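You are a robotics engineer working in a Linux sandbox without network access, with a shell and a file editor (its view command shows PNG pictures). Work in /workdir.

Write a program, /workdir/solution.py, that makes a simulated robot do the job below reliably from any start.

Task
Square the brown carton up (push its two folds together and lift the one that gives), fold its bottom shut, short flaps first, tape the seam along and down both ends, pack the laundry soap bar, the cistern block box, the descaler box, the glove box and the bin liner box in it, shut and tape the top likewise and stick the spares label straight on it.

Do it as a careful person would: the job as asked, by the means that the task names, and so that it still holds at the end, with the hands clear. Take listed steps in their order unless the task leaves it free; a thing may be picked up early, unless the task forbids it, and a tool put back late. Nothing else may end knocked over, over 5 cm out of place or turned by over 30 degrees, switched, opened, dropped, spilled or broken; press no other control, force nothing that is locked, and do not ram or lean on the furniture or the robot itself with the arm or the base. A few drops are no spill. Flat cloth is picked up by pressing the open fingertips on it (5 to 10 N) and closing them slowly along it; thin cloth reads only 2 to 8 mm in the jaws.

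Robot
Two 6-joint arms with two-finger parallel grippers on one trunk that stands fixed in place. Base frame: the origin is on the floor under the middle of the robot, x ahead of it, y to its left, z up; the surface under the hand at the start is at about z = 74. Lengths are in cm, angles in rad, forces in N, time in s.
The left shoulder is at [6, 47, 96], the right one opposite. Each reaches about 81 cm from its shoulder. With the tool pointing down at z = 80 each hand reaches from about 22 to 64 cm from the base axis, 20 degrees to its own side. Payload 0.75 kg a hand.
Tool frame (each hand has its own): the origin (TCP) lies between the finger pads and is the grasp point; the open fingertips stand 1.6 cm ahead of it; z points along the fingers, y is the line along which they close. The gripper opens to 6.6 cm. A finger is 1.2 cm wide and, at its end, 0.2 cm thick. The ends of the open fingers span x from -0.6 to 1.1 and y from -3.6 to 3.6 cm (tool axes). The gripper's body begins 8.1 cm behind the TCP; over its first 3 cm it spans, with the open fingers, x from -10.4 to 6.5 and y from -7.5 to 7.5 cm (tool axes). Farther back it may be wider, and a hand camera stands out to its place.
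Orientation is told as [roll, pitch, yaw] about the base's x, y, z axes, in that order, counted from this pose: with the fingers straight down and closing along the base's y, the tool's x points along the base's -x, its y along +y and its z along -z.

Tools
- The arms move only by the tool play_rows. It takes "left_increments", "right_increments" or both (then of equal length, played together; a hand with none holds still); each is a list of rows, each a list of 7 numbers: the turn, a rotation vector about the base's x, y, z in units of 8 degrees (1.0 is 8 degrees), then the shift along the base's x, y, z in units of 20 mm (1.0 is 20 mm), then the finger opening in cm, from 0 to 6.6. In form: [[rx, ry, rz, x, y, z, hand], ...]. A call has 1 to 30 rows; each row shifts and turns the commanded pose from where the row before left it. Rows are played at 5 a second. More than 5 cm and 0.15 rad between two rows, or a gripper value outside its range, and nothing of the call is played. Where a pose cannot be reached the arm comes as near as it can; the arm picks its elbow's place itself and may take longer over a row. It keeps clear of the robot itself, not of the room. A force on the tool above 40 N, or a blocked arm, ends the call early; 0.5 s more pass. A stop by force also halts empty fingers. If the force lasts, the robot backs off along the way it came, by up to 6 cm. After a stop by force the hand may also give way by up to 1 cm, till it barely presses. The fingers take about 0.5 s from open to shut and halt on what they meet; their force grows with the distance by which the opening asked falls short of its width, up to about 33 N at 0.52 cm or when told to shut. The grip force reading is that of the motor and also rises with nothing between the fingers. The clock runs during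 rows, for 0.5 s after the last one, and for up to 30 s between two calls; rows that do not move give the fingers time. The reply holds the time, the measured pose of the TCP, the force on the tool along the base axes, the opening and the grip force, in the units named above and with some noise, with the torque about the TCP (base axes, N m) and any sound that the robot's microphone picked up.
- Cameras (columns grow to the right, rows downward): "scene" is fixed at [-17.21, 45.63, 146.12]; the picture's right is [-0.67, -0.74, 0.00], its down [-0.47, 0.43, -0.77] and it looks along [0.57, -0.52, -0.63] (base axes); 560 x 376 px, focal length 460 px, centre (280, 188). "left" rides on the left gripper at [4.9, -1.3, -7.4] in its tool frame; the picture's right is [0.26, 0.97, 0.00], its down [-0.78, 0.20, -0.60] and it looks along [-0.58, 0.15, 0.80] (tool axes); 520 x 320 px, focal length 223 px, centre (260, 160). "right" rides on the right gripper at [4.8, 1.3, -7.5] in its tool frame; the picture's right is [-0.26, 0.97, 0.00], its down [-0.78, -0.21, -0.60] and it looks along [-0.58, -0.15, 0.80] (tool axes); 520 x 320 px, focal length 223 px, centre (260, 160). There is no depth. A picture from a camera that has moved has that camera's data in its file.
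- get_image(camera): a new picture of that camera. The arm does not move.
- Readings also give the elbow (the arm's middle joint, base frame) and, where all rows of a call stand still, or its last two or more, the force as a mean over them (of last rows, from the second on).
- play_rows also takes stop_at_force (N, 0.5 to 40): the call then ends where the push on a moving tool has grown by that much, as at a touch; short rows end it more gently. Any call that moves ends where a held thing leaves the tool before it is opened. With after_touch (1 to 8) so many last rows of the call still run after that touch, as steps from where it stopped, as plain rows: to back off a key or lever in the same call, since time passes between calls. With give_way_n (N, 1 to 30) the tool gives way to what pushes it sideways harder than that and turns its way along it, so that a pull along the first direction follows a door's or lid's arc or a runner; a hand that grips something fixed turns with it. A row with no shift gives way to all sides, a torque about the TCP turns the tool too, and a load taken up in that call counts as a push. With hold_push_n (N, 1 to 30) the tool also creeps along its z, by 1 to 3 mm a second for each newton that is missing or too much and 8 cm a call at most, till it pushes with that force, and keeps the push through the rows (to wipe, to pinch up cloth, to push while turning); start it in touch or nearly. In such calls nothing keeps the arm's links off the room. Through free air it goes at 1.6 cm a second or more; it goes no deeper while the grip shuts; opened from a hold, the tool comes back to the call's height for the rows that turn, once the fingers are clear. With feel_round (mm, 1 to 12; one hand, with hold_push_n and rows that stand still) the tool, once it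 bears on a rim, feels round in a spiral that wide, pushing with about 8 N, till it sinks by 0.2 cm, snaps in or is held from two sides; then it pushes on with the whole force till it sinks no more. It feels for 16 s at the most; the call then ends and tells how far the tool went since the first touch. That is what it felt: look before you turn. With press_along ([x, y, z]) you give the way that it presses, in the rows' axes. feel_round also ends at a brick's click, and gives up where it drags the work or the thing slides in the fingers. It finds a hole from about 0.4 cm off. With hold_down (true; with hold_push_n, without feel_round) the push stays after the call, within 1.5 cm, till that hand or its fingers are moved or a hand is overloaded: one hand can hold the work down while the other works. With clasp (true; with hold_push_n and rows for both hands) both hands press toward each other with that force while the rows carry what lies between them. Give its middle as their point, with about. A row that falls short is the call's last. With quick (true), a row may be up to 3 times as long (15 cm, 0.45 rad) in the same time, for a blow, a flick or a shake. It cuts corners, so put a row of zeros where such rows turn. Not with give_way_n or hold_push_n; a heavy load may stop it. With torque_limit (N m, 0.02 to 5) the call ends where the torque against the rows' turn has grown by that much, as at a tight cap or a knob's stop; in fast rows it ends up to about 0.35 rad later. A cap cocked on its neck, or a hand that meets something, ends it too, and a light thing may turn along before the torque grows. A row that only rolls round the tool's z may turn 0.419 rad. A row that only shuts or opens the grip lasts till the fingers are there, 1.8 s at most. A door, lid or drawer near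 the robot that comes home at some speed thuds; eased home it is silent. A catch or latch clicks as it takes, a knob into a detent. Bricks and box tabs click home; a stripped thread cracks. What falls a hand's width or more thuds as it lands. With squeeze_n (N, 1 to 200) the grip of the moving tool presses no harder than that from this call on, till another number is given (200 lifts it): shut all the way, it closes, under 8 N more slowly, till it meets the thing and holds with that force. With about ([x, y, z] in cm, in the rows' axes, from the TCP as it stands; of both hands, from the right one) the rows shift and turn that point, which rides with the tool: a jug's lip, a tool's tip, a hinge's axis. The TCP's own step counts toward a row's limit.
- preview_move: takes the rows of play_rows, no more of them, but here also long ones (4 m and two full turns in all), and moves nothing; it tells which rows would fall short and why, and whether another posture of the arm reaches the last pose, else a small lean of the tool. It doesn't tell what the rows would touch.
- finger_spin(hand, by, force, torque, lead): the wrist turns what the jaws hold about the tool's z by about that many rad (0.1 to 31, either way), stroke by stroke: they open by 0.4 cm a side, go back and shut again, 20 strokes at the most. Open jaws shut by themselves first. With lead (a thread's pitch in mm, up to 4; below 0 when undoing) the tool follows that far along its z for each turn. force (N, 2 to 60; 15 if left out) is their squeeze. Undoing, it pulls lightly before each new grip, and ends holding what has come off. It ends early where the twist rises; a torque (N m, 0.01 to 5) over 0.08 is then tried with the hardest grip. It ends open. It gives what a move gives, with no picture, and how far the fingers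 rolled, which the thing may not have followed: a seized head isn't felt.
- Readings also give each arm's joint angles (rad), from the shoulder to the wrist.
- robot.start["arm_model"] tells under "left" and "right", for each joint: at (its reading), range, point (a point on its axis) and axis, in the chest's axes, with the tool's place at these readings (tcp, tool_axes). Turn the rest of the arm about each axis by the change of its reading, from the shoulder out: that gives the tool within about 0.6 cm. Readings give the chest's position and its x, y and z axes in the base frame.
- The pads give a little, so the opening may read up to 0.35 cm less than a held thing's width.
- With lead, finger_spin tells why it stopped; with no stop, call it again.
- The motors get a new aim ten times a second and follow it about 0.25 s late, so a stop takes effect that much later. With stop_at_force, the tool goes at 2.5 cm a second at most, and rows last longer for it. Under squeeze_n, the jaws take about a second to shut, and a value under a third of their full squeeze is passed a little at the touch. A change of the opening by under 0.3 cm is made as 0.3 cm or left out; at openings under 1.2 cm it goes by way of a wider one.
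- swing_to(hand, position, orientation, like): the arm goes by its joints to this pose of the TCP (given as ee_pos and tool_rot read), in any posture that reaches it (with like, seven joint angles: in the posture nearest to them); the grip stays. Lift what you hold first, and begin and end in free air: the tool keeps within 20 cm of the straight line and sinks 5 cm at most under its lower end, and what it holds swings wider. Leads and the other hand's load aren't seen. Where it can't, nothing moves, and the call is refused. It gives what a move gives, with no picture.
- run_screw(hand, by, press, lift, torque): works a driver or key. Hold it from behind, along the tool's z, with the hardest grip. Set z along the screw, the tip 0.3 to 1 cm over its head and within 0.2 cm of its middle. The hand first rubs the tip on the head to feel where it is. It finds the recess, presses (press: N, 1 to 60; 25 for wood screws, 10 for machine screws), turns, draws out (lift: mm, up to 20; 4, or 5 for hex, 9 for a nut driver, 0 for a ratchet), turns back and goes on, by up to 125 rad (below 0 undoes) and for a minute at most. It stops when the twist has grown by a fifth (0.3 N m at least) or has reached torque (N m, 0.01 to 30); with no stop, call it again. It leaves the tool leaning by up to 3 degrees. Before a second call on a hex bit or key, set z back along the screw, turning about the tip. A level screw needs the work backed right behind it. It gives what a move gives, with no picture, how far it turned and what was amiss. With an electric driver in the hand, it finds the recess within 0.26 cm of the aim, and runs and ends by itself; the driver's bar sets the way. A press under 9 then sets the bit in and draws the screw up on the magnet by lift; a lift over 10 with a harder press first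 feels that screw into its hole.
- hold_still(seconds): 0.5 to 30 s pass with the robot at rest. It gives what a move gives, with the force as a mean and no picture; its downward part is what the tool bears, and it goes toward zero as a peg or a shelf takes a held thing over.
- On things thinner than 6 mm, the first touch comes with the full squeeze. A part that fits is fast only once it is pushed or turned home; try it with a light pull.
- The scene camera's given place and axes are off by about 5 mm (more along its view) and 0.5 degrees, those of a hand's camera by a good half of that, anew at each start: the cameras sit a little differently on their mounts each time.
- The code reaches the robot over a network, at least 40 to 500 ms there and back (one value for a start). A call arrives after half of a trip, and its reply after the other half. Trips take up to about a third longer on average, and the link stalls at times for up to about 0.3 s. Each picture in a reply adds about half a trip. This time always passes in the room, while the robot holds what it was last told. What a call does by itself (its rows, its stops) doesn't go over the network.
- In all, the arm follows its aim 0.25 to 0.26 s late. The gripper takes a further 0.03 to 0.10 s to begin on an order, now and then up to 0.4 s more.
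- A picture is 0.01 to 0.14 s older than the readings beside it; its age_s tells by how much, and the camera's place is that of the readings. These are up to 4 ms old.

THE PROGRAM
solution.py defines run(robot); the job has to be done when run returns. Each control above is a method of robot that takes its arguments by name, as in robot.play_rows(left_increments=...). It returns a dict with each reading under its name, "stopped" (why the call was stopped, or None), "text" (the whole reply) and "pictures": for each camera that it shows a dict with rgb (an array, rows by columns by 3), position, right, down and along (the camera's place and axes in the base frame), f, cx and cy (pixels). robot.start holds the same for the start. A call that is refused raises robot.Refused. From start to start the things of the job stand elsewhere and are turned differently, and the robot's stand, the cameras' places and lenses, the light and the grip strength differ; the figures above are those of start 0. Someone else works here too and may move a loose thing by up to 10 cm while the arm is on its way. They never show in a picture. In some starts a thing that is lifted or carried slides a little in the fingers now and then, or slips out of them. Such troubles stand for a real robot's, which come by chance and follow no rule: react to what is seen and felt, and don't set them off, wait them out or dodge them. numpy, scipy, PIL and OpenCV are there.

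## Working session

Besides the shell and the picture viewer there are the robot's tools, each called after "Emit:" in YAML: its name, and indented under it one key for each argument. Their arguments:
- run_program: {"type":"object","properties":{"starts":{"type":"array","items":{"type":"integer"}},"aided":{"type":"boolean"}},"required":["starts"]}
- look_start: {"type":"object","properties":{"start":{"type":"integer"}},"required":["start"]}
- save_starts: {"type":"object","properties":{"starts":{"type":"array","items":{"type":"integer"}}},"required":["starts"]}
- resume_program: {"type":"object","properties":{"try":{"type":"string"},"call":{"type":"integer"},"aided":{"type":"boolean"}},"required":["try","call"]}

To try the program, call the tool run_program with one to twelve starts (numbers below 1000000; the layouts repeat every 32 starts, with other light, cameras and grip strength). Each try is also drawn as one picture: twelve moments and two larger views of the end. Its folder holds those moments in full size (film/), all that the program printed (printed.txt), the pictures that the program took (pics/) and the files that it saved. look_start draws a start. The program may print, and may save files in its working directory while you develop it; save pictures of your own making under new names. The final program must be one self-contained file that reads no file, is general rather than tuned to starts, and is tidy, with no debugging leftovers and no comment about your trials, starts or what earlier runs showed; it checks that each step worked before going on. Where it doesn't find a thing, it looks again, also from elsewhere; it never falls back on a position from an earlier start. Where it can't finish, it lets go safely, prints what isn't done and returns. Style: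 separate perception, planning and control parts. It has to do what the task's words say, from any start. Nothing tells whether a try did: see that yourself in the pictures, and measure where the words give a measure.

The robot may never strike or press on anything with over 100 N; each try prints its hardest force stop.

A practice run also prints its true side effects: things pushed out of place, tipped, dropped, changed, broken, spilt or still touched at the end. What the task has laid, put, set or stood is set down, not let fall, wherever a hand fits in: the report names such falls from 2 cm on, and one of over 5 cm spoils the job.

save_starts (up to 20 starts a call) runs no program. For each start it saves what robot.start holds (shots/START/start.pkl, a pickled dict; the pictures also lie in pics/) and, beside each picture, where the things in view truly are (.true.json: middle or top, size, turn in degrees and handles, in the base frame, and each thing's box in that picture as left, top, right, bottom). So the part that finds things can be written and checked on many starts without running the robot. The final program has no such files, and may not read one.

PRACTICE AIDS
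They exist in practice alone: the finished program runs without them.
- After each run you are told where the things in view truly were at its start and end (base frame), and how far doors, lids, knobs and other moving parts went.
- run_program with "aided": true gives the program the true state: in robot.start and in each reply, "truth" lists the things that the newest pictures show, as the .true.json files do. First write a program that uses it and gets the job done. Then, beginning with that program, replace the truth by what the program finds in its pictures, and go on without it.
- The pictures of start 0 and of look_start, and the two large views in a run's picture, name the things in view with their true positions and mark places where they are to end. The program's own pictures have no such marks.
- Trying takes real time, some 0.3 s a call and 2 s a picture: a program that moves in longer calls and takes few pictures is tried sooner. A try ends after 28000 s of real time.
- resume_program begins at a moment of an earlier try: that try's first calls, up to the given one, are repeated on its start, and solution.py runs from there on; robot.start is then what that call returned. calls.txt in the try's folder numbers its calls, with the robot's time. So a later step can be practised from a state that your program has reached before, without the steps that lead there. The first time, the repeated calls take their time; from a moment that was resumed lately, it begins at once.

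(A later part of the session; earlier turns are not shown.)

```bash
cd /workdir && sed -n 1,60p src/f_job.py && sed -n 228,482p src/f_job.py
```

```text
# ======================================================================
# The job
# ======================================================================

# Tape that is being stuck down is heard to rip off the roll, once in about 2.5 cm.
LEAST_RIPS = {"far end": 2, "far half": 3, "near half": 4, "corner": 0, "near end": 1}


class Job:
    """The steps of the job, each made of looking, planning, moving and checking."""

    def __init__(self, robot):
        self.world = World()
        self.body = Body(robot, self.world)
        self.eyes, self.arm = Eyes(self.body, self.world), self.body.arm
        self.reserved, self.places, self.gun_held = [], {}, GUN_IN_TOOL
        self.put_back = {}

    def steps(self):
        return [("look the table over", self.look_over),
                ("square the carton up", self.square_up),
                ("stand it on end", self.stand_up),
                *self.shutting("bottom", 140, 78),
                ("tip it over", self.tip_over),
                ("set it upright", self.set_upright),
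                *((f"pack the {name}", partial(self.pack, name)) for name in ITEMS),
                *self.shutting("top", 130, 62),
                ("stick the label on", self.stick_label),
                ("see that the label is straight", self.inspect),
                ("leave the tape gun as it lay", self.turn_gun_back)]

    def look_over(self):
        self.eyes.survey()
        self.places = carton_places(self.world)
        self.reserved = [gun_way(self.world.things[GUN]), work_way(*self.places.values())]
        self.places[GUN] = self.world.things[GUN]

    def approach(self, name, hand, reach, onward=lambda frame: []):
        """Put the open fingers round a thing, looking at it before and after the last stretch: it may be moved meanwhile.

        reach(frame) is that stretch, onward(frame) the path that is to follow.
        """
        for _ in range(5):
            self.body.travel(hand, reach(self.world.things[name]) + onward(self.world.things[name]))
            if found := self.eyes.glance(name, hand):
                self.world.things[name], path = found, reach(found)
                if self.body.follow({hand: path}, stop_at_force=16) and self.eyes.glance(name, hand):
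                    return found
                self.body.move(hand, path[0])
            self.eyes.find(name, hand)
        raise Failure(f"the fingers do not get round the {name}")

    def release(self, hand, opening):
        self.body.grip(hand, opening, squeeze_n=200)
        self.arm[hand].bear()
        self.put_back.pop(hand, None)

    # The small boxes

    def set_upright(self):
        goal = self.places["packing"]
        self.carry(righting(footing(self.world.things[CARTON]), goal), on_bottom(goal))

    # Shutting and taping

    def shutting(self, side, bend, lean):
        return [(f"fold the near {side} flap", partial(self.fold_short_flap, side, -1, bend)),
                (f"fold the far {side} flap", partial(self.fold_short_flap, side, 1, bend)),
                (f"fold and tape the long {side} flaps", partial(self.shut_and_tape, side, lean)),
                ("lay the tape gun down", self.return_gun)]

    def shut_and_tape(self, side, lean):
        self.shift_carton(self.places[side])
        self.shut_long_flaps()
        self.attempt(partial(self.tape_seam, lean), ["right"])
        self.body.rest("left")

    def fold_short_flap(self, side, end, bend):
        """A flap that has been bent before need not be pinched: the fingers push it on."""
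        self.shift_carton(self.places[side], 1.8 if end < 0 else 4)
        carton, flap = self.world.things[CARTON], int(end > 0)
        paths = short_flap_paths(carton, end, bend)
        self.pinch(paths["reach"], paths["over"] + paths["back"], needed=not carton.flaps[flap])
        carton.flaps[flap] = UPRIGHT
        self.body.follow({"right": paths["over"]})
        self.body.wait(6)
        if carton.rim.into(self.arm["right"].lowest_tip)[2] > 0:
            raise Setback("a short flap does not fold")
        self.body.follow({"right": paths["back"]})
        carton.flaps[flap] = 65
        self.eyes.watch()

    def shut_long_flaps(self):
        """Fold the left flap while the right hand keeps the short ones down, then the right; the left hand holds both."""
        def path(hand, *stages):
            return long_flap_path(self.world.things[CARTON], hand, *stages)
        carton = self.world.things[CARTON]
        wedging = wedge_paths(carton) if carton.flaps[2] < UPRIGHT else {}
        if wedging:
            self.body.travel("right", wedging["reach"] + wedging["in"])
            self.body.follow({"right": wedging["reach"]}, free=True)
        self.body.travel("left", path("left", "draw", "crease", "hold", "both", "aside"))
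        if wedging:
            self.body.follow({"right": wedging["in"]})
        self.body.follow({"left": path("left", "draw")})
        if wedging:
            self.body.follow({"right": wedging["out"]})
        self.body.follow({"left": path("left", "crease")})
        self.body.wait(4)
        self.body.follow({"left": path("left", "hold")})
        self.world.things[CARTON].flaps[[0, 1, 3]] = 90
        self.eyes.watch(hands=["right"])
        self.body.travel("right", path("right", "draw", "crease", "hold"))
        self.body.follow({"right": path("right", "draw", "crease")})
        self.body.wait(4)
        self.body.follow({"right": path("right", "hold")})
        self.body.follow({"left": path("left", "both")})
        self.body.nudge("right", 6 * Z - 4 * Y)
        self.world.things[CARTON].flaps[:] = 90
        self.eyes.watch(hands=["right"])

    def move_gun(self, path_of, squeeze=200):
        """Grip the gun and follow a path, which depends on where it lies; gives where it lay."""
        gun = self.approach(GUN, "right", lambda gun: advance(path_of(gun)[0]._replace(grip=5)), path_of)
        if abs(self.body.grip("right", 0, squeeze_n=squeeze) - 2.1) > 0.4:
            raise Setback("the tape gun is not between the fingers")
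        self.body.follow({"right": path_of(gun)})
        return gun

    def leave_gun(self, lying):
        self.release("right", 5)
        self.world.things[GUN] = lying
        self.body.nudge("right", 8 * Z)

    def fetch_gun(self, home):
        gun = self.move_gun(lambda gun: plan_fetching(self.world, gun, home)[0], 12)
        arm, down = self.arm["right"], plan_fetching(self.world, gun, home)[1]
        arm.bear(arm.at.into(arm.at.p + span((-6, -6, -27), (6, 6, -9)).surface()), GUN_WEIGHT)
        self.body.travel("right", down, [GUN])
        self.body.follow({"right": down})
        self.leave_gun(home)

    def settle_gun(self, turn_for):
        """See to it that the gun lies at its place, and turn it there by turn_for(gun)."""
        home = self.places[GUN]
        if not alike(self.eyes.find(GUN, "right"), home, 5, 45):
            self.fetch_gun(home)
            self.eyes.watch(hands=["right"])
            if not alike(self.eyes.find(GUN, "right"), home, 5, 45):
                raise Setback("the tape gun does not lie at its place")
        if turn_for(self.world.things[GUN]):
            gun = self.move_gun(lambda gun: gun_turning(gun, turn_for(gun)))
            self.leave_gun(gun_turned(gun, turn_for(gun)))

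    def turn_gun_back(self):
        def turn_for(gun):
            angle = wrap(self.places[GUN].yaw - gun.yaw)
            return angle * (abs(angle) > 20)
        self.settle_gun(turn_for)
        self.body.rest("right")

    def take_gun(self):
        def raising(gun):
            if gun_turn(gun):
                raise Setback("the tape gun does not lie as it did")
            return gun_raising(gun, GUN_IN_TOOL)
        self.settle_gun(gun_turn)
        gun, arm = self.move_gun(raising), self.arm["right"]
        arm.bear(GUN_IN_TOOL.out(GUN_BODY), GUN_WEIGHT)
        self.body.nudge("right", 8 * Z)
        self.gun_held, self.put_back["right"] = GUN_IN_TOOL, partial(self.lay_gun, gun, arm.q)
        self.body.drive("right", gun_swing(), 0)

    def check_gun(self):
        """See that the gun is still in the hand, and whether it has slid there."""
        arm = self.arm["right"]
        if abs(arm.opening - 2.2) > 0.5:
            raise Setback("the tape gun has slipped out of the fingers")
        views, steps = [self.eyes.view(camera) for camera in ("right", "scene")], (4, 0.5, 0.5, 3)[:3 + (arm.opening > 2.26)]
        self.gun_held = find_held(gun_shape, arm.at, GUN_IN_TOOL, views, 0.5, steps) or self.gun_held
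        arm.bear(self.gun_held.out(GUN_BODY), GUN_WEIGHT, self.gun_held.out(ROLLER))

    def return_gun(self):
        if "right" in self.put_back:
            self.put_back["right"]()
        self.eyes.watch()

    def lay_gun(self, home, over_home):
        outside, taping = gun_swing()
        self.body.travel("right", [Pose(*forward("right", taping)[:2], 0)], [GUN])
        self.body.drive("right", [taping, outside, over_home], 0)
        self.check_gun()
        down = gun_raising(home, self.gun_held)[::-1]
        self.body.move("right", shifted(down[0], 3 * Z), free=True)
        self.body.follow({"right": down})
        self.leave_gun(home)

    def tape_seam(self, lean):
        """A strip with a gap is laid anew, with the roller a little to one side where the gap was."""
        self.take_gun()
        self.check_gun()
        rim = self.world.things[CARTON].rim
        misses, step_aside = dict.fromkeys(LEAST_RIPS, 0), [long_flap_path(self.world.things[CARTON], "left", "aside")]

        def keys():
            return taping_keys(rim, self.gun_held, lean, {stage: (0, -0.9, 0.9)[n % 3] for stage, n in misses.items()})
        self.body.travel("right", taping_path(rim, GUN_IN_TOOL, sum(taping_keys(rim, GUN_IN_TOOL, lean, {}).values(), [])), [GUN])
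        while max(misses.values()) < 5:
            self.check_gun()
            if not alike(self.gun_held, GUN_IN_TOOL, 3, 13):
                raise Setback("the tape gun has slid in the fingers")
            for stage, stroke in keys().items():
                if stage == "near half" and step_aside:
                    self.body.follow({"left": step_aside.pop()})
                if self.roll(rim, stroke) < LEAST_RIPS.get(stage, -1):
                    break
            else:
                self.body.nudge("left", 7 * Z + 3 * Y)
                return
            self.roll(rim, taping_return(keys(), stage))
            misses[stage] += 1
        raise Failure("the tape does not stick")

    def roll(self, rim, keys):
        """Take the gun through some keys; gives the number of rips heard, or -1 if the tape snapped before its end.

        The holding hand takes up most of the roller's push on an end wall.
        """
        stroke, hold, along = taping_path(rim, self.gun_held, keys), self.arm["left"].want, rim.R[:, 0]
        paths, pushes = {"right": stroke}, [pose.push @ along for pose in stroke]
        if np.abs(pushes).max() > 3:
            paths["left"] = [hold._replace(push=hold.push - 0.6 * push * along - 0.5 * abs(push) * Z) for push in pushes]
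        self.body.heard = ""
        self.body.follow(paths, free=abs(keys[-1].along) > 14)
        return -1 if "snap" in self.body.heard and keys[-1].height > -3 else self.body.heard.split("snap")[0].count("rip")

    # The label

    def stick_label(self):
        rim, arm = self.world.things[CARTON].rim, self.arm["left"]
        goal = Frame(rim.out((0, 2.5, 0.3)), rim.R)
        self.body.rest("right")
        self.eyes.find(LABEL, "left")
        label = self.approach(LABEL, "left", lambda at: label_paths(at)["reach"], lambda at: label_paths(at)["peel"])
        self.body.grip("left", 0)
        self.body.follow({"left": label_paths(label)["peel"]})
        laying, rubbing = label_paths(goal), rubbing_paths(goal)
        arm.bear(span((-4, -5, 0), (4, 5, 12)).surface())
        self.body.travel("left", descent(laying["lay"][0], 4) + laying["lay"] + laying["leave"], [LABEL])
        self.body.move("left", laying["lay"][0])
        views = self.eyes.tour("right", overhead_poses("right", goal.out((2, -6, 5))), 2) + [self.eyes.view("scene")]
        seen = find_held(band_shape, arm.at, LABEL_IN_TOOL, views, 0.3)
        if not seen:
            raise Setback("the label is not in the fingers")
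        if not alike(seen, LABEL_IN_TOOL, 1.5, 6):
            laying = {stage: regripped(path, LABEL_IN_TOOL, seen) for stage, path in laying.items()}
        arm.bear()
        del self.world.things[LABEL]
        self.body.travel("right", sum(rubbing.values(), []))
        self.body.follow({"left": laying["lay"]})
        self.body.follow({"right": rubbing["tack"]})
        self.body.grip("left", 1.5)
        self.body.follow({"left": laying["leave"] + label_paths(goal)["hold"]})
        self.body.follow({"right": rubbing["rub"]})
        self.body.nudge("left", 6 * Z)

    def inspect(self):
        rim = self.eyes.watch().rim
        self.body.rest("left")
        views = self.eyes.tour("right", overhead_poses("right", rim.p), 2)
        self.body.rest("right")
        label = find_label(views + [self.eyes.view("scene")], WALL + 0.45, CARD)
        if not label or not alike(label, rim, HALF_WIDTH - LABEL_WIDTH / 2 + 1, 8):
            raise Failure("the label does not lie straight on the carton")

    # Setbacks

    def attempt(self, step, hands=HANDS):
        for _ in range(3):
            try:
                return step()
            except Setback as setback:
                print(f"Trying again: {setback}.")
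                self.let_go(hands)
                if CARTON in self.world.things:
                    self.eyes.watch(hands=hands)
        step()

    def let_go(self, hands=HANDS):
        """Put down what the hands hold and take them clear."""
        for hand in hands:
            arm = self.arm[hand]
            if hand in self.put_back and self.body.grip(hand, 0) > 1:
                self.put_back[hand]()
            self.release(hand, min(OPEN, arm.opening + 2))
            self.body.nudge(hand, 5 * Z - 3 * arm.want.R[:, 2])
        for hand in hands:
            self.body.rest(hand)


def run(robot):
    job = Job(robot)
    steps = job.steps()
    try:
        while steps:
            job.attempt(steps[0][1])
            steps.pop(0)
    except (Failure, robot.Refused) as failure:
        print(f"Given up: {failure}. Not done: {'; '.join(name for name, _ in steps)}.")
        with suppress(Failure, robot.Refused):
            job.let_go()
    else:
        print("The carton is packed, taped and labelled.")
```

```bash
cd /workdir && grep -n "^def \|^class " src/d_plan.py && awk '/^# .*tape|GUN|def gun/{p=1} p' src/d_plan.py | sed -n '/def gun_/,$p' | head -130
```

```text
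7:def chained(stages):
13:def sliding_paths(flat, goal):
27:def dragged(path, height):
36:def incline(angle, sign=1):
40:def folded_tube(*key):
51:def tube_points(*key):
56:def fold_pose(hand, *key):
69:def fold_distance(key):
73:def squaring_keys(flat, bed, skew):
98:def carry_pose(x, y, z, yaw, roll, pitch, lean, along):
105:def lying_tube(bed):
109:def upturned(place):
113:def on_end(place):
117:def on_bottom(place):
121:def footing(carton, point=(0, 0, 0)):
127:def standing_up(bed, goal, lean):
135:def short_flap_paths(carton, end, most):
156:def wedge_paths(carton):
165:def long_flap_pose(hand, along, radius, angle, slope, sole, grip, down=0.0, push=0.0):
175:def long_flap_keys(hand, begun):
199:def long_flap_path(carton, hand, *stages):
204:def clasp_pose(hand, x, y, z, yaw, roll, gap, squeeze):
211:def tipping_keys(tube, rest):
221:def righting(rest, goal):
230:def dragging(carton, goal):
248:def item_reach(item, ahead, tilt, turn):
255:def packing_pose(x, tilt, y, height, lean, grip):
261:def packing_paths(floor, name):
283:def holding(gun, held, push=np.zeros(3)):
289:def tipped(gun, pitch, back, rise=0.0):
295:def gun_raising(gun, held):
301:def gun_hoisting(gun, along, turn, back):
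312:def gun_turned(gun, angle):
317:def gun_turn(gun):
326:def gun_turning(gun, angle):
331:def gun_swing():
341:def roller_pose(held, *key):
348:def taping_keys(rim, held, lean, aside):
371:def taping_return(keys, stage):
379:def taping_path(rim, held, keys):
390:def label_pose(ahead, height, slope, grip, down):
399:def label_paths(label):
410:def rubbing_pose(x, y, height, down):
416:def rubbing_paths(label):
430:def camera_mount(hand):
436:def gaze(hand, eye, target, spin=0.0):
444:def overhead_poses(hand, target):
451:def look_in_poses(rim):
456:def end_poses(rim, end):
462:def watch_poses(hand, target):
467:def survey_poses(hand):
def gun_raising(gun, held):
    """From lying to steep, with the nose on the table: a level gun would swivel in the jaws."""
    keys = [(0, 0), (65, 12 + np.clip(gun.p[0] - 36, 0, 20))]
    return sweep(lambda *key: holding(tipped(gun, *key), held), keys, 0.8, 0.05)


def gun_hoisting(gun, along, turn, back):
    """From lying to dangling from fingers that hold it lightly near the end of its handle."""
    def pose_at(*key):
        p = tipped(gun, *key).out(along * X)
        outward = (p - shoulder("right")) * (1, 1, 0)
        lean = np.interp(np.linalg.norm(outward), (33, 58), (0, 40)) * unit(outward) @ gun.R[:, 0]
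        R = rot(Z, gun.yaw) @ rot(Y, -lean) @ rot(Z, turn) @ DOWN
        return Pose(p - 0.3 * R[:, 2], R, 0.0)
    return sweep(pose_at, [(0, 0, 0), (88, back, 0), (88, back, 7)], 1.2)


def gun_turned(gun, angle):
    R = rot(Z, angle) @ gun.R
    return Frame(gun.out(HUB) - R @ HUB, R)


def gun_turn(gun):
    """By how much the lying gun is to be turned about its roll for the wrist to take it in the right posture."""
    def fits(angle):
        path = gun_raising(gun_turned(gun, angle), GUN_IN_TOOL)[::3]
        return any(q[5] > 0 for q in entries("right", path)) and ease("right", path) > 0.04
    least = next(filter(fits, sorted(range(-180, 180, 2), key=abs)), 0)
    return least + 5 * np.sign(least)


def gun_turning(gun, angle):
    grasp = Pose(vec(-3, 0, 0.5), DOWN, 0.0)
    return sweep(lambda a: gun_turned(gun, a).pose(grasp), [(0,), (angle,)], 0.5, 0.05)


def gun_swing():
    """Joint angles by which the hanging gun goes round the outside to the taping posture."""
    poses = [tool_axes(rot(Z, a) @ X, -Z) for a in (-100, 60)]
    return [next(q for q in postures("right", Pose(vec(34, -42, 113) + HAND_LENGTH * R[:, 2], R, 0)) if q[3] < 0)
            for R in poses]


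Roll = namedtuple("Roll", "along height lean push_along push_up aside twist swivel", defaults=(0,) * 5)


def roller_pose(held, *key):
    """Carton frame: the gun with its roller at a place by the seam, its handle leaning toward the robot."""
    k = Roll(*key)
    R = rot(Z, k.twist) @ rot(Y, 90 - k.lean) @ rot(X, 90)
    return holding(Frame(vec(k.along, k.aside, k.height) - R @ ROLLER, R), slid(held, k.swivel), vec(k.push_along, 0, k.push_up))


def taping_keys(rim, held, lean, aside):
    """By stages: up the far end wall, along the seam toward the robot, and down the near end wall at `lean`.

    The roller clears each corner unloaded, because it would climb back over the edge under the push.
    The gun is twisted a little against the carton where the arm would else be stretched or its wrist straight.
    Rolling flat on the top, it is swivelled back to how it was gripped.
    """
    end, top, swivel = 13.5, 1.6, np.degrees(to_rotvec(GUN_IN_TOOL.R @ held.R.T)[1])
    stages = {
        "reach": [(16, 4.5, 10), (15.5, -2, 3), (14.8, -4, 3)],
        "far end": [(end, -4, 0), (end, -4, 0, -6, 0), (end, -2.5, 0, -6, 1), (end, 0, 0, -6, 1), (end, 0.3, 0, 0, 1)],
        "far half": [(end, 2.3, 0, 0, 3), (12, 2.8, 0, -1, 2), (11.7, top, 0, 0, -8), (7, top, -8, -1, -8), (1, top, -8, -1, -8)],
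        "near half": [(-3, top, 8, -1, -9), (-10.4, top, 11, -1, -9)],
        "corner": [(-10.8, top, 25, 0, -2), (-11.5, top, lean, 0, -1), (-14.3, 1.2, lean), (-14.3, -0.8, lean)],
        "near end": [(-end, -0.8, lean, 0, -1), (-end, -0.8, lean, 5, -1), (-end, -3.7, lean, 5, -1), (-end, -3.7, lean)],
        "cut": [(-16.5, -3.5, lean), (-18, 9, lean)]}

    def fitted(key, stage):
        twist = np.interp(key.along, (-11.5, -10.8, 1, 12), (0, max(0, 3 - rim.yaw), 0, min(0, -3 - rim.yaw)))
        return key._replace(aside=aside.get(stage, 0), twist=twist, swivel=swivel * (key.along < 5))
    return chained({stage: [fitted(Roll(*key), stage) for key in keys] for stage, keys in stages.items()})


def taping_return(keys, stage):
    """From the end of a stage back over the carton to the beginning."""
    last = keys[stage][-1]
    passed = [key for key in (*keys["corner"][2:0:-1], keys["near half"][1], keys["reach"][0]) if key.along > last.along]
    return [key._replace(height=max(3.5, key.height), twist=1.5 * key.twist, push_along=0, push_up=0, swivel=last.swivel)
            for key in (last, *passed)]


def taping_path(rim, held, keys):
    return [rim.pose(pose) for pose in sweep(partial(roller_pose, held), keys, 0.4, 0.05)]


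# ======================================================================
# Planning: the label
# ======================================================================

LABEL_BITE = 1.3


def label_pose(ahead, height, slope, grip, down):
    """Label frame, x away from the robot: the fingers over and under the label's near end."""
    z = X * cosd(slope) - Z * sind(slope)
    return Pose(vec(LABEL_BITE - LABEL_LENGTH / 2 + ahead, 0, height) - TIP * z, tool_axes(z, -Y), grip, -down * Z)


LABEL_IN_TOOL = Frame(*label_pose(0, 9, 25, 0, 0)[:2]).inverse.frame(Frame((-0.3, 0, 7), rot(Y, 48)))


def label_paths(label):
    """By stages: take the label that lies at a frame, or lay it there."""
    stages = {"reach": [(-4, 5, 18, 2.5), (-4, 1.5, 18, 2.5), (0, 0, 18, 2.5)],
              "peel": [(0, 0, 18, 0), (-1, 1, 18, 0), (-2, 3, 18, 0), (-3, 6, 18, 0), (-3, 12, 18, 0)],
              "lay": [(0, 9, 25, 0), (0, 0.7, 25, 0)],
              "leave": [(0, 1, 25, 1.5), (-4, 1.3, 25, 1.5), (-4.5, 1.3, 32, 0)],
              "hold": [(-4.5, 0.3, 32, 0), (-4.5, 0.3, 32, 0, 9)]}
    return {stage: [label.pose(pose) for pose in sweep(label_pose, [(*key, 0)[:5] for key in keys], 0.7)]
            for stage, keys in stages.items()}


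def rubbing_pose(x, y, height, down):
    """Label frame: the right hand's shut fingertips on the label, leaning so that they glide on it."""
    R = rot(X, 28) @ rot(Z, -90) @ DOWN
    return Pose(vec(x, y, height + 0.3) - TIP * R[:, 2], R, 0, -down * Z)


def rubbing_paths(label):
    """By stages: tack the label's far half while its near end is still held, then rub all of it down."""
    def rubbed(*spots):
        return [(x, y, 0, 5) for x, y in spots]
    stages = chained({
        "tack": [(4, -6, 8, 0), (4, 0, 3, 0), (4, 0, 0, 0), *rubbed((4, 0), (2, 0))],
        "rub": [*rubbed((-5.2, 0), (-5.2, 2.7), (5.2, 2.7), (5.2, -2.7), (-5.2, -2.7)), (-5.2, -2.7, 0, 0), (-4, -5, 6, 0)]})
    return {stage: [label.pose(pose) for pose in sweep(rubbing_pose, keys, 0.6)] for stage, keys in stages.items()}
```

```bash
cd /workdir && sed -n 1,225p src/e_control.py
```

```text
# ======================================================================
# Control
# ======================================================================

class Arm:
    """One arm: where it is meant to be, where it is read to be, and what it was told.

    The joints trail their aim by their friction and sag under their weight, so the
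    aim is put ahead of the wanted pose by as much.
    """

    def __init__(self, hand, reading, calibration):
        self.hand, self.calibration = hand, calibration
        self.bear()
        self.slack, self.push = np.zeros(6), np.zeros(3)
        self.read(reading)
        self.grip = self.opening if reading[hand + "_grip_force"] < 3 else 0.0
        self.restart()
        self.aim = self.aim_for(self.q)

    def bear(self, load=None, weight=0.0, contact=np.zeros(3)):
        """Note what the hand holds: its points and the one that it pushes with, in the tool's frame, and its weight."""
        self.load, self.weight, self.contact = load, weight, contact

    def read(self, reading):
        self.opening, self.force = reading[self.hand + "_opening"], vec(*reading[self.hand + "_contact_force"])
        R = Rotation.from_euler("xyz", reading[self.hand + "_tool_rot"]).as_matrix() @ DOWN
        self.read_pose = Frame(reading[self.hand + "_ee_pos"], R)
        self.q_read = np.delete(reading[self.hand + "_joint angles"], 2)
        self.at = self.calibration.on_arm(self.hand, self.q_read, self.read_pose)

    @property
    def want(self):
        return Pose(*forward(self.hand, self.q)[:2], self.grip, self.push)

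    @property
    def give(self):
        """How far something holds the tool off its wanted place."""
        return self.at.p - self.want.p

    @property
    def lowest_tip(self):
        return min(self.at.out([(0, side * self.opening / 2, TIP) for side in (1, -1)]), key=lambda p: p[2])

    def aim_for(self, q):
        p, R, points, axes = forward(self.hand, q)
        sag = GRAVITY_SAG * np.cross(axes, p - points)[:, 2]
        torque = np.cross(axes, p + R @ self.contact - points) @ self.push
        if self.weight:
            torque += np.cross(axes, p + R @ self.load.mean(0) - points)[:, 2] * self.weight
        ahead = FRICTION_LAG * self.slack + sag + torque / STIFFNESS
        p, R = forward(self.hand, q + ahead - self.calibration.offset[self.hand])[:2]
        return Frame(p - self.calibration.foot[self.hand], R)

    def row_to(self, q, grip, push=np.zeros(3)):
        self.push = push
        self.slack = np.clip(self.slack + (q - self.q) / np.radians(0.1), -1, 1)
        aim = self.aim_for(q)
        turn, shift = to_rotvec(aim.R @ self.aim.R.T), aim.p - self.aim.p
        part = 1 / max(1, np.linalg.norm(turn) / 0.148, np.linalg.norm(shift) / 4.9)
        self.aim = Frame(self.aim.p + part * shift, from_rotvec(part * turn) @ self.aim.R)
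        self.q, self.grip = q, float(np.clip(grip, 0, OPEN))
        return [*(np.degrees(part * turn) / 8).tolist(), *(part * shift / 2).tolist(), self.grip]

    def learn_offset(self):
        """In free air, what is left of the error is an error in the recorded aim."""
        twist = to_rotvec(self.at.R @ self.want.R.T)
        gain = 1.0 if np.linalg.norm(self.give) > 0.4 else 0.6
        self.aim = Frame(self.aim.p + gain * self.give, from_rotvec(gain * twist) @ self.aim.R)

    def learn_height(self):
        self.aim = Frame(self.aim.p + 0.8 * self.give * Z, self.aim.R)

    def restart(self):
        """Take the place where the arm has stopped as the wanted one."""
        q = self.q_read + self.calibration.offset[self.hand]
        self.q, self.aim = (track(self.hand, [self.at], q) or [q])[0], self.read_pose


class Body:
    """Both arms, moved along paths of poses."""

    def __init__(self, robot, world):
        self.robot, self.world, self.calibration = robot, world, Calibration()
        self.arm = {hand: Arm(hand, robot.start, self.calibration) for hand in HANDS}
        self.reply, self.heard = robot.start, ""

    def adopt(self, calibration):
        self.calibration = calibration
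        for arm in self.arm.values():
            arm.calibration, aim = calibration, arm.aim
            arm.read(self.reply)
            arm.restart()
            arm.aim = aim

    def picture(self, camera):
        picture = self.robot.get_image(camera=camera)["pictures"][camera]
        return self.calibration.correct(View(camera, picture, self.arm[camera].q_read if camera in HANDS else None))

    def take(self, reply):
        self.reply = reply
        self.heard += str(reply.get("heard") or "")
        for arm in self.arm.values():
            arm.read(reply)

    def play(self, runs, free=False, **options):
        """Play runs of (joint angles, grip) by hand; True if all of it was played."""
        length = max(len(run) for run in runs.values())
        calls = int(np.ceil(length / 30))
        for part in np.array_split(np.arange(length), calls):
            rows = {hand + "_increments": [self.arm[hand].row_to(*run[min(k, len(run) - 1)]) for k in part]
                    for hand, run in runs.items()}
            self.take(self.robot.play_rows(**rows, **options))
            if self.reply["stopped"] or "out of reach" in self.reply["text"]:
                for hand in HANDS if self.reply["stopped"] else runs:
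                    self.arm[hand].restart()
                return False
        for hand in runs:
            if free:
                self.arm[hand].learn_offset()
            elif "hold_push_n" in options:
                self.arm[hand].restart()
        return True

    def follow(self, paths, **options):
        """Follow a path of poses with each named hand, at the same time."""
        runs, lead_in = {}, {hand: line(self.arm[hand].want, path[0]) for hand, path in paths.items()}
        longest = max(map(len, lead_in.values()))
        for hand, path in paths.items():
            path = lead_in[hand] + lead_in[hand][-1:] * (longest - len(lead_in[hand])) + path[1:]
            joints = track(hand, path, self.arm[hand].q)
            if joints is None:
                raise Failure(f"the {hand} arm cannot follow its path")
            runs[hand] = [(q, pose.grip, pose.push) for q, pose in zip(joints, path)]
        played = self.play(runs, **options)
        if not played and "stop_at_force" not in options:
            raise Setback(f"a move ended early ({self.reply['stopped'] or 'out of reach'})")
        return played

    def move(self, hand, pose, step=1.5, **options):
        return self.follow({hand: line(self.arm[hand].want, pose, step)}, **options)

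    def nudge(self, hand, by, step=1.5, **options):
        return self.move(hand, shifted(self.arm[hand].want, by), step, **options)

    def grip(self, hand, opening, **options):
        self.play({hand: [(self.arm[hand].q, opening, self.arm[hand].push)] * (8 if options else 3)}, **options)
        return self.arm[hand].opening

    def feel(self, hand, lowest):
        """Lower the fingertips bit by bit until they touch; gives their height."""
        arm, free = self.arm[hand], self.arm[hand].force[2]
        while arm.force[2] < free + 7 and arm.lowest_tip[2] - arm.give[2] > lowest:
            self.nudge(hand, -0.2 * Z)
        return arm.lowest_tip[2]

    def feel_table(self, hand):
        """A fingertip that rests on the table tells the arm's own height best."""
        error = TABLE - self.feel(hand, TABLE - 1.2)
        if abs(error) > 0.6:
            raise Setback(f"the {hand} hand does not feel the table")
        self.calibration.foot[hand] += error * Z
        self.arm[hand].read(self.reply)

    def wait(self, seconds):
        self.take(self.robot.hold_still(seconds=seconds))

    def room(self, hand, grip, ignore):
        other = self.arm[OTHER[hand]]
        balls = body_balls(other.hand, other.q, other.grip, other.load)
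        return Room(hand, self.world.obstacles(ignore), balls, grip, self.arm[hand].load)

    def swing(self, hand, q):
        arm = self.arm[hand]
        aim = arm.aim_for(q)
        try:
            self.take(self.robot.swing_to(hand=hand, position=aim.p.tolist(), like=np.insert(q, 2, 0).tolist(),
                                          orientation=Rotation.from_matrix(aim.R @ DOWN).as_euler("xyz").tolist()))
        except self.robot.Refused:
            return False
        if self.reply["stopped"]:
            arm.restart()
            raise Setback(f"a swing ended early ({self.reply['stopped']})")
        arm.q, arm.aim = q, aim
        return True

    def drive(self, hand, stops, grip):
        """Go through joint-space stops. Rows cannot tell how a straight wrist is to bend, so a swing takes it past."""
        run = [q for a, b in zip([self.arm[hand].q, *stops], stops) for q in joint_steps(hand, a, b)]
        while run:
            bent = [abs(q[4]) > 0.22 for q in run] + [False, True]
            first = bent.index(False)
            past = bent.index(True, first)
            if past >= len(run):
                return self.play({hand: [(q, grip) for q in run]})
            if first and not self.play({hand: [(q, grip) for q in run[:first]]}):
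                return False
            run = run[past:] if self.swing(hand, run[past]) else run[first:]
            if abs(run[0][4]) <= 0.22:
                return self.play({hand: [(q, grip) for q in run]})
        return True

    def travel(self, hand, path, ignore=()):
        """Go through free air to the beginning of a path, in a posture fit for all of it."""
        arm, grip = self.arm[hand], path[0].grip
        room = self.room(hand, grip, ignore)
        for _ in range(3):
            goals = sorted(entries(hand, path), key=lambda q: np.abs(q - arm.q).sum() + 3 * (q[4] * arm.q[4] < 0))
            route = next(filter(None, (room.route(arm.q, goal) for goal in goals if room.clearance(goal) > 0)), None)
            if route is None:
                raise Failure(f"the {hand} arm finds no way to where it has to go")
            if self.drive(hand, route[1:], grip) and np.linalg.norm(arm.give) < 3:
                arm.learn_offset()
                if np.abs(arm.q_read - arm.q).max() < 0.5:
                    return
            if self.reply["stopped"]:
                break
            arm.restart()
        raise Setback(f"the {hand} arm is held up on its way")

    def rest(self, hand):
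        self.travel(hand, [Pose(vec(30, 0, 104) + 46 * SIDE[hand], DOWN, OPEN)])
```

```bash
cd /workdir && sed -n 272,300p src/d_plan.py; sed -n 452,475p src/d_plan.py; cat dev/gt.py; cat dev/tails.py; cat runs/129_start32/log.txt | cut -c1-200 | head -80
```

```text
# ======================================================================
# Planning: the tape gun
# ======================================================================

ROLLER, NOSE, GUN_WEIGHT = vec(16.2, -3.3, 0), vec(17.2, -3.3, -2.9), 3.5
GUN_BODY = np.vstack([block.surface() for block in World.BULK[GUN]])
GUN_GRASP = Pose(vec(-1.7, 0, -0.5), tool_axes(rot(Y, -15) @ -Z, X), 0.0)
GUN_IN_TOOL = Frame(*GUN_GRASP[:2]).inverse


def holding(gun, held, push=np.zeros(3)):
    """The tool's pose that puts the gun, which lies at `held` in the tool's frame, at `gun`."""
    R = gun.R @ held.R.T
    return Pose(gun.p - R @ held.p, R, 0.0, push)


def tipped(gun, pitch, back, rise=0.0):
    """The lying gun tipped up on its nose, which is drawn back."""
    level, R = upright(*gun.p, gun.yaw), rot(Y, pitch)
    return level.frame(Frame(NOSE + (-back, 0, rise) - R @ NOSE, R @ level.R.T @ gun.R))


def gun_raising(gun, held):
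    """From lying to steep, with the nose on the table: a level gun would swivel in the jaws."""
    keys = [(0, 0), (65, 12 + np.clip(gun.p[0] - 36, 0, 20))]
    return sweep(lambda *key: holding(tipped(gun, *key), held), keys, 0.8, 0.05)


    """Poses from which the right hand's camera sees all of the open carton's floor."""
    return [gaze("right", rim.out((x, -5, height)), rim.out(-8 * Z)) for height in (23, 27) for x in (-4, -8)]


def end_poses(rim, end):
    """Poses from which the right hand's camera sees the near (-1) or far (1) end wall."""
    eyes = (((21, -12, 9), -120), ((21, -17, 9), -80)) if end > 0 else (((-24, -12, 8), 0), ((-22, -8, 11), 0))
    return [gaze("right", rim.out(eye), rim.out((end * HALF_LENGTH, 0, -5)), spin) for eye, spin in eyes]


def watch_poses(hand, target):
    """Poses that see the whole carton from the hand's side and are out of the other hand's way."""
    return [gaze(hand, vec(x, target[1], 110) + 32 * SIDE[hand], target) for x in (46, 26, 40, 32)]


def survey_poses(hand):
    """Looks over the hand's half of the table, in postures that differ in every joint."""
    mirror = vec(1, SIDE[hand][1], 1)
    return [gaze(hand, mirror * eye, mirror * target, mirror[1] * spin) for eye, target, spin in (
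        ((42, 56, 108), (36, 52, 74), -20), ((34, 46, 106), (42, 38, 74), 0), ((48, 42, 104), (42, 30, 74), 70),
        ((32, 28, 108), (42, 28, 74), -60), ((43, 22, 104), (44, 24, 74), 0), ((38, 22, 104), (32, 18, 74), 30),
        ((30, 12, 106), (42, 14, 74), 40), ((34, 20, 100), (60, -10 * mirror[1], 84), -40),
        ((42, 8, 100), (64, -15 * mirror[1], 84), 50), ((44, 32, 100), (42, -5, 78), 0),
        ((28, 36, 98), (55, 15, 78), 80))]
exec(open('/workdir/dev/S.py').read())
run=sys.argv[1]; R=replies(run); f=open(rundir(run)+'/states.pkl','rb'); off=int(open(rundir(run)+'/log.txt').readline().split()[0])
while 1:
    n,s=pickle.load(f)
    if n>0: break
J,_=state(run,n); a=J.arm['right']
print('nominal',GUN_IN_TOOL.out((-7.25,0,0)),GUN_IN_TOOL.out((2.05,1.8,0)))
for n in range(int(sys.argv[2]),int(sys.argv[3])+1):
    r=R[n-off]; a.read(r); g={t['name']:t for t in r['truth']}.get('red tape gun')
    if g: h,c=a.at.into(g['handles'][0]),a.at.into(g['centre']); print(n,a.at.p.round(1),a.force.round(),'h',h.round(1),'c',c.round(1),'sw',round(-np.degrees(np.arctan2((c-h)[2],(c-h)[0]))+15),g['tilt'],a.opening,r['right_grip_force'])
exec(open('/workdir/dev/S.py').read())
ims=[];N=[]
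for d in sorted(glob.glob(f'runs/{sys.argv[1]}*')):
    run=d[5:]; R=replies(run); L=open(d+'/log.txt').read().split('\n'); off=int(L[0].split()[0])
    for n,k,(V,c),T in fits(run,'tails'):
        rs=[l.split() for l in L if l.startswith('   r') and int(l.split()[1])<n][-6:]; m=int(rs[4][1]); row=[]
        for end in (1,-1):
            v=max(V,key=lambda v:end*v.p[0]) if V else None
            row.append(rectify(v,c.rim.out((end*12.35,-5*end,1.2)),end*c.R[:,1],-Z,10,11,10) if v and end*c.into(v.p)[0]>13 else np.zeros((110,100,3),np.uint8))
        ims.append(np.hstack(row)); N.append(f"{d[-2:]} {' '.join(r[3] for r in rs[:5])} g{R[m-off]['right_grip_force']:.0f} o{R[m-off]['right_opening']}")
        print(N[-1],' '.join(rs[4][4:]))
show(ims,6,1.2,N)
549 tape_seam 62
549 take_gun
549 settle_gun
   r 572 14.8 0  [14.7  0.1 -4.1] [14.6  0.3 -4.4]
   r 573 13.5 1  [13.4 -0.2 -0.3] [13.4  1.4 -0.9]
   r 574 16 0  [15.9 -0.   3.5] [15.9  1.4  2.9]
   r 577 14.8 0  [14.8  0.  -3.4] [14.9  0.3 -3.5]
   r 578 13.5 1  [13.6 -1.2  0. ] [13.5 -0.  -0.5]
   r 579 16 0  [15.9  0.   3.9] [16.   1.3  3.4]
   r 582 14.8 0  [14.8  0.1 -3.2] [14.8  0.7 -3.3]
   r 583 13.5 0  [13.4  0.7 -0.4] [13.4  1.8 -0.9]
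   r 584 16 0  [16.1 -0.2  3.8] [16.3  1.   3.3]
   h 586 (array([1.1, 0. , 0.7]), -8)
   r 587 14.8 0  [14.9  0.2 -3.5] [14.9  0.8 -3.7]
   r 588 13.5 1  [13.4 -0.4 -0.1] [13.4  1.2 -0.5]
   r 589 16 0  [16.1 -0.2  3.9] [16.1  1.3  3.5]
   h 591 (array([1.5, 0. , 1. ]), -11)
   r 592 14.8 0  [14.7  0.  -3.9] [14.6  0.9 -4. ]
   r 593 13.5 1  [13.7 -1.1  0.4] [13.8  0.4 -0.1]
   r 594 16 0  [16.2  0.1  4.5] [16.3  1.7  4. ]
EXC Failure('the tape does not stick') [('run', 2460), ('g', 2391), ('tape_seam', 2242)]
```

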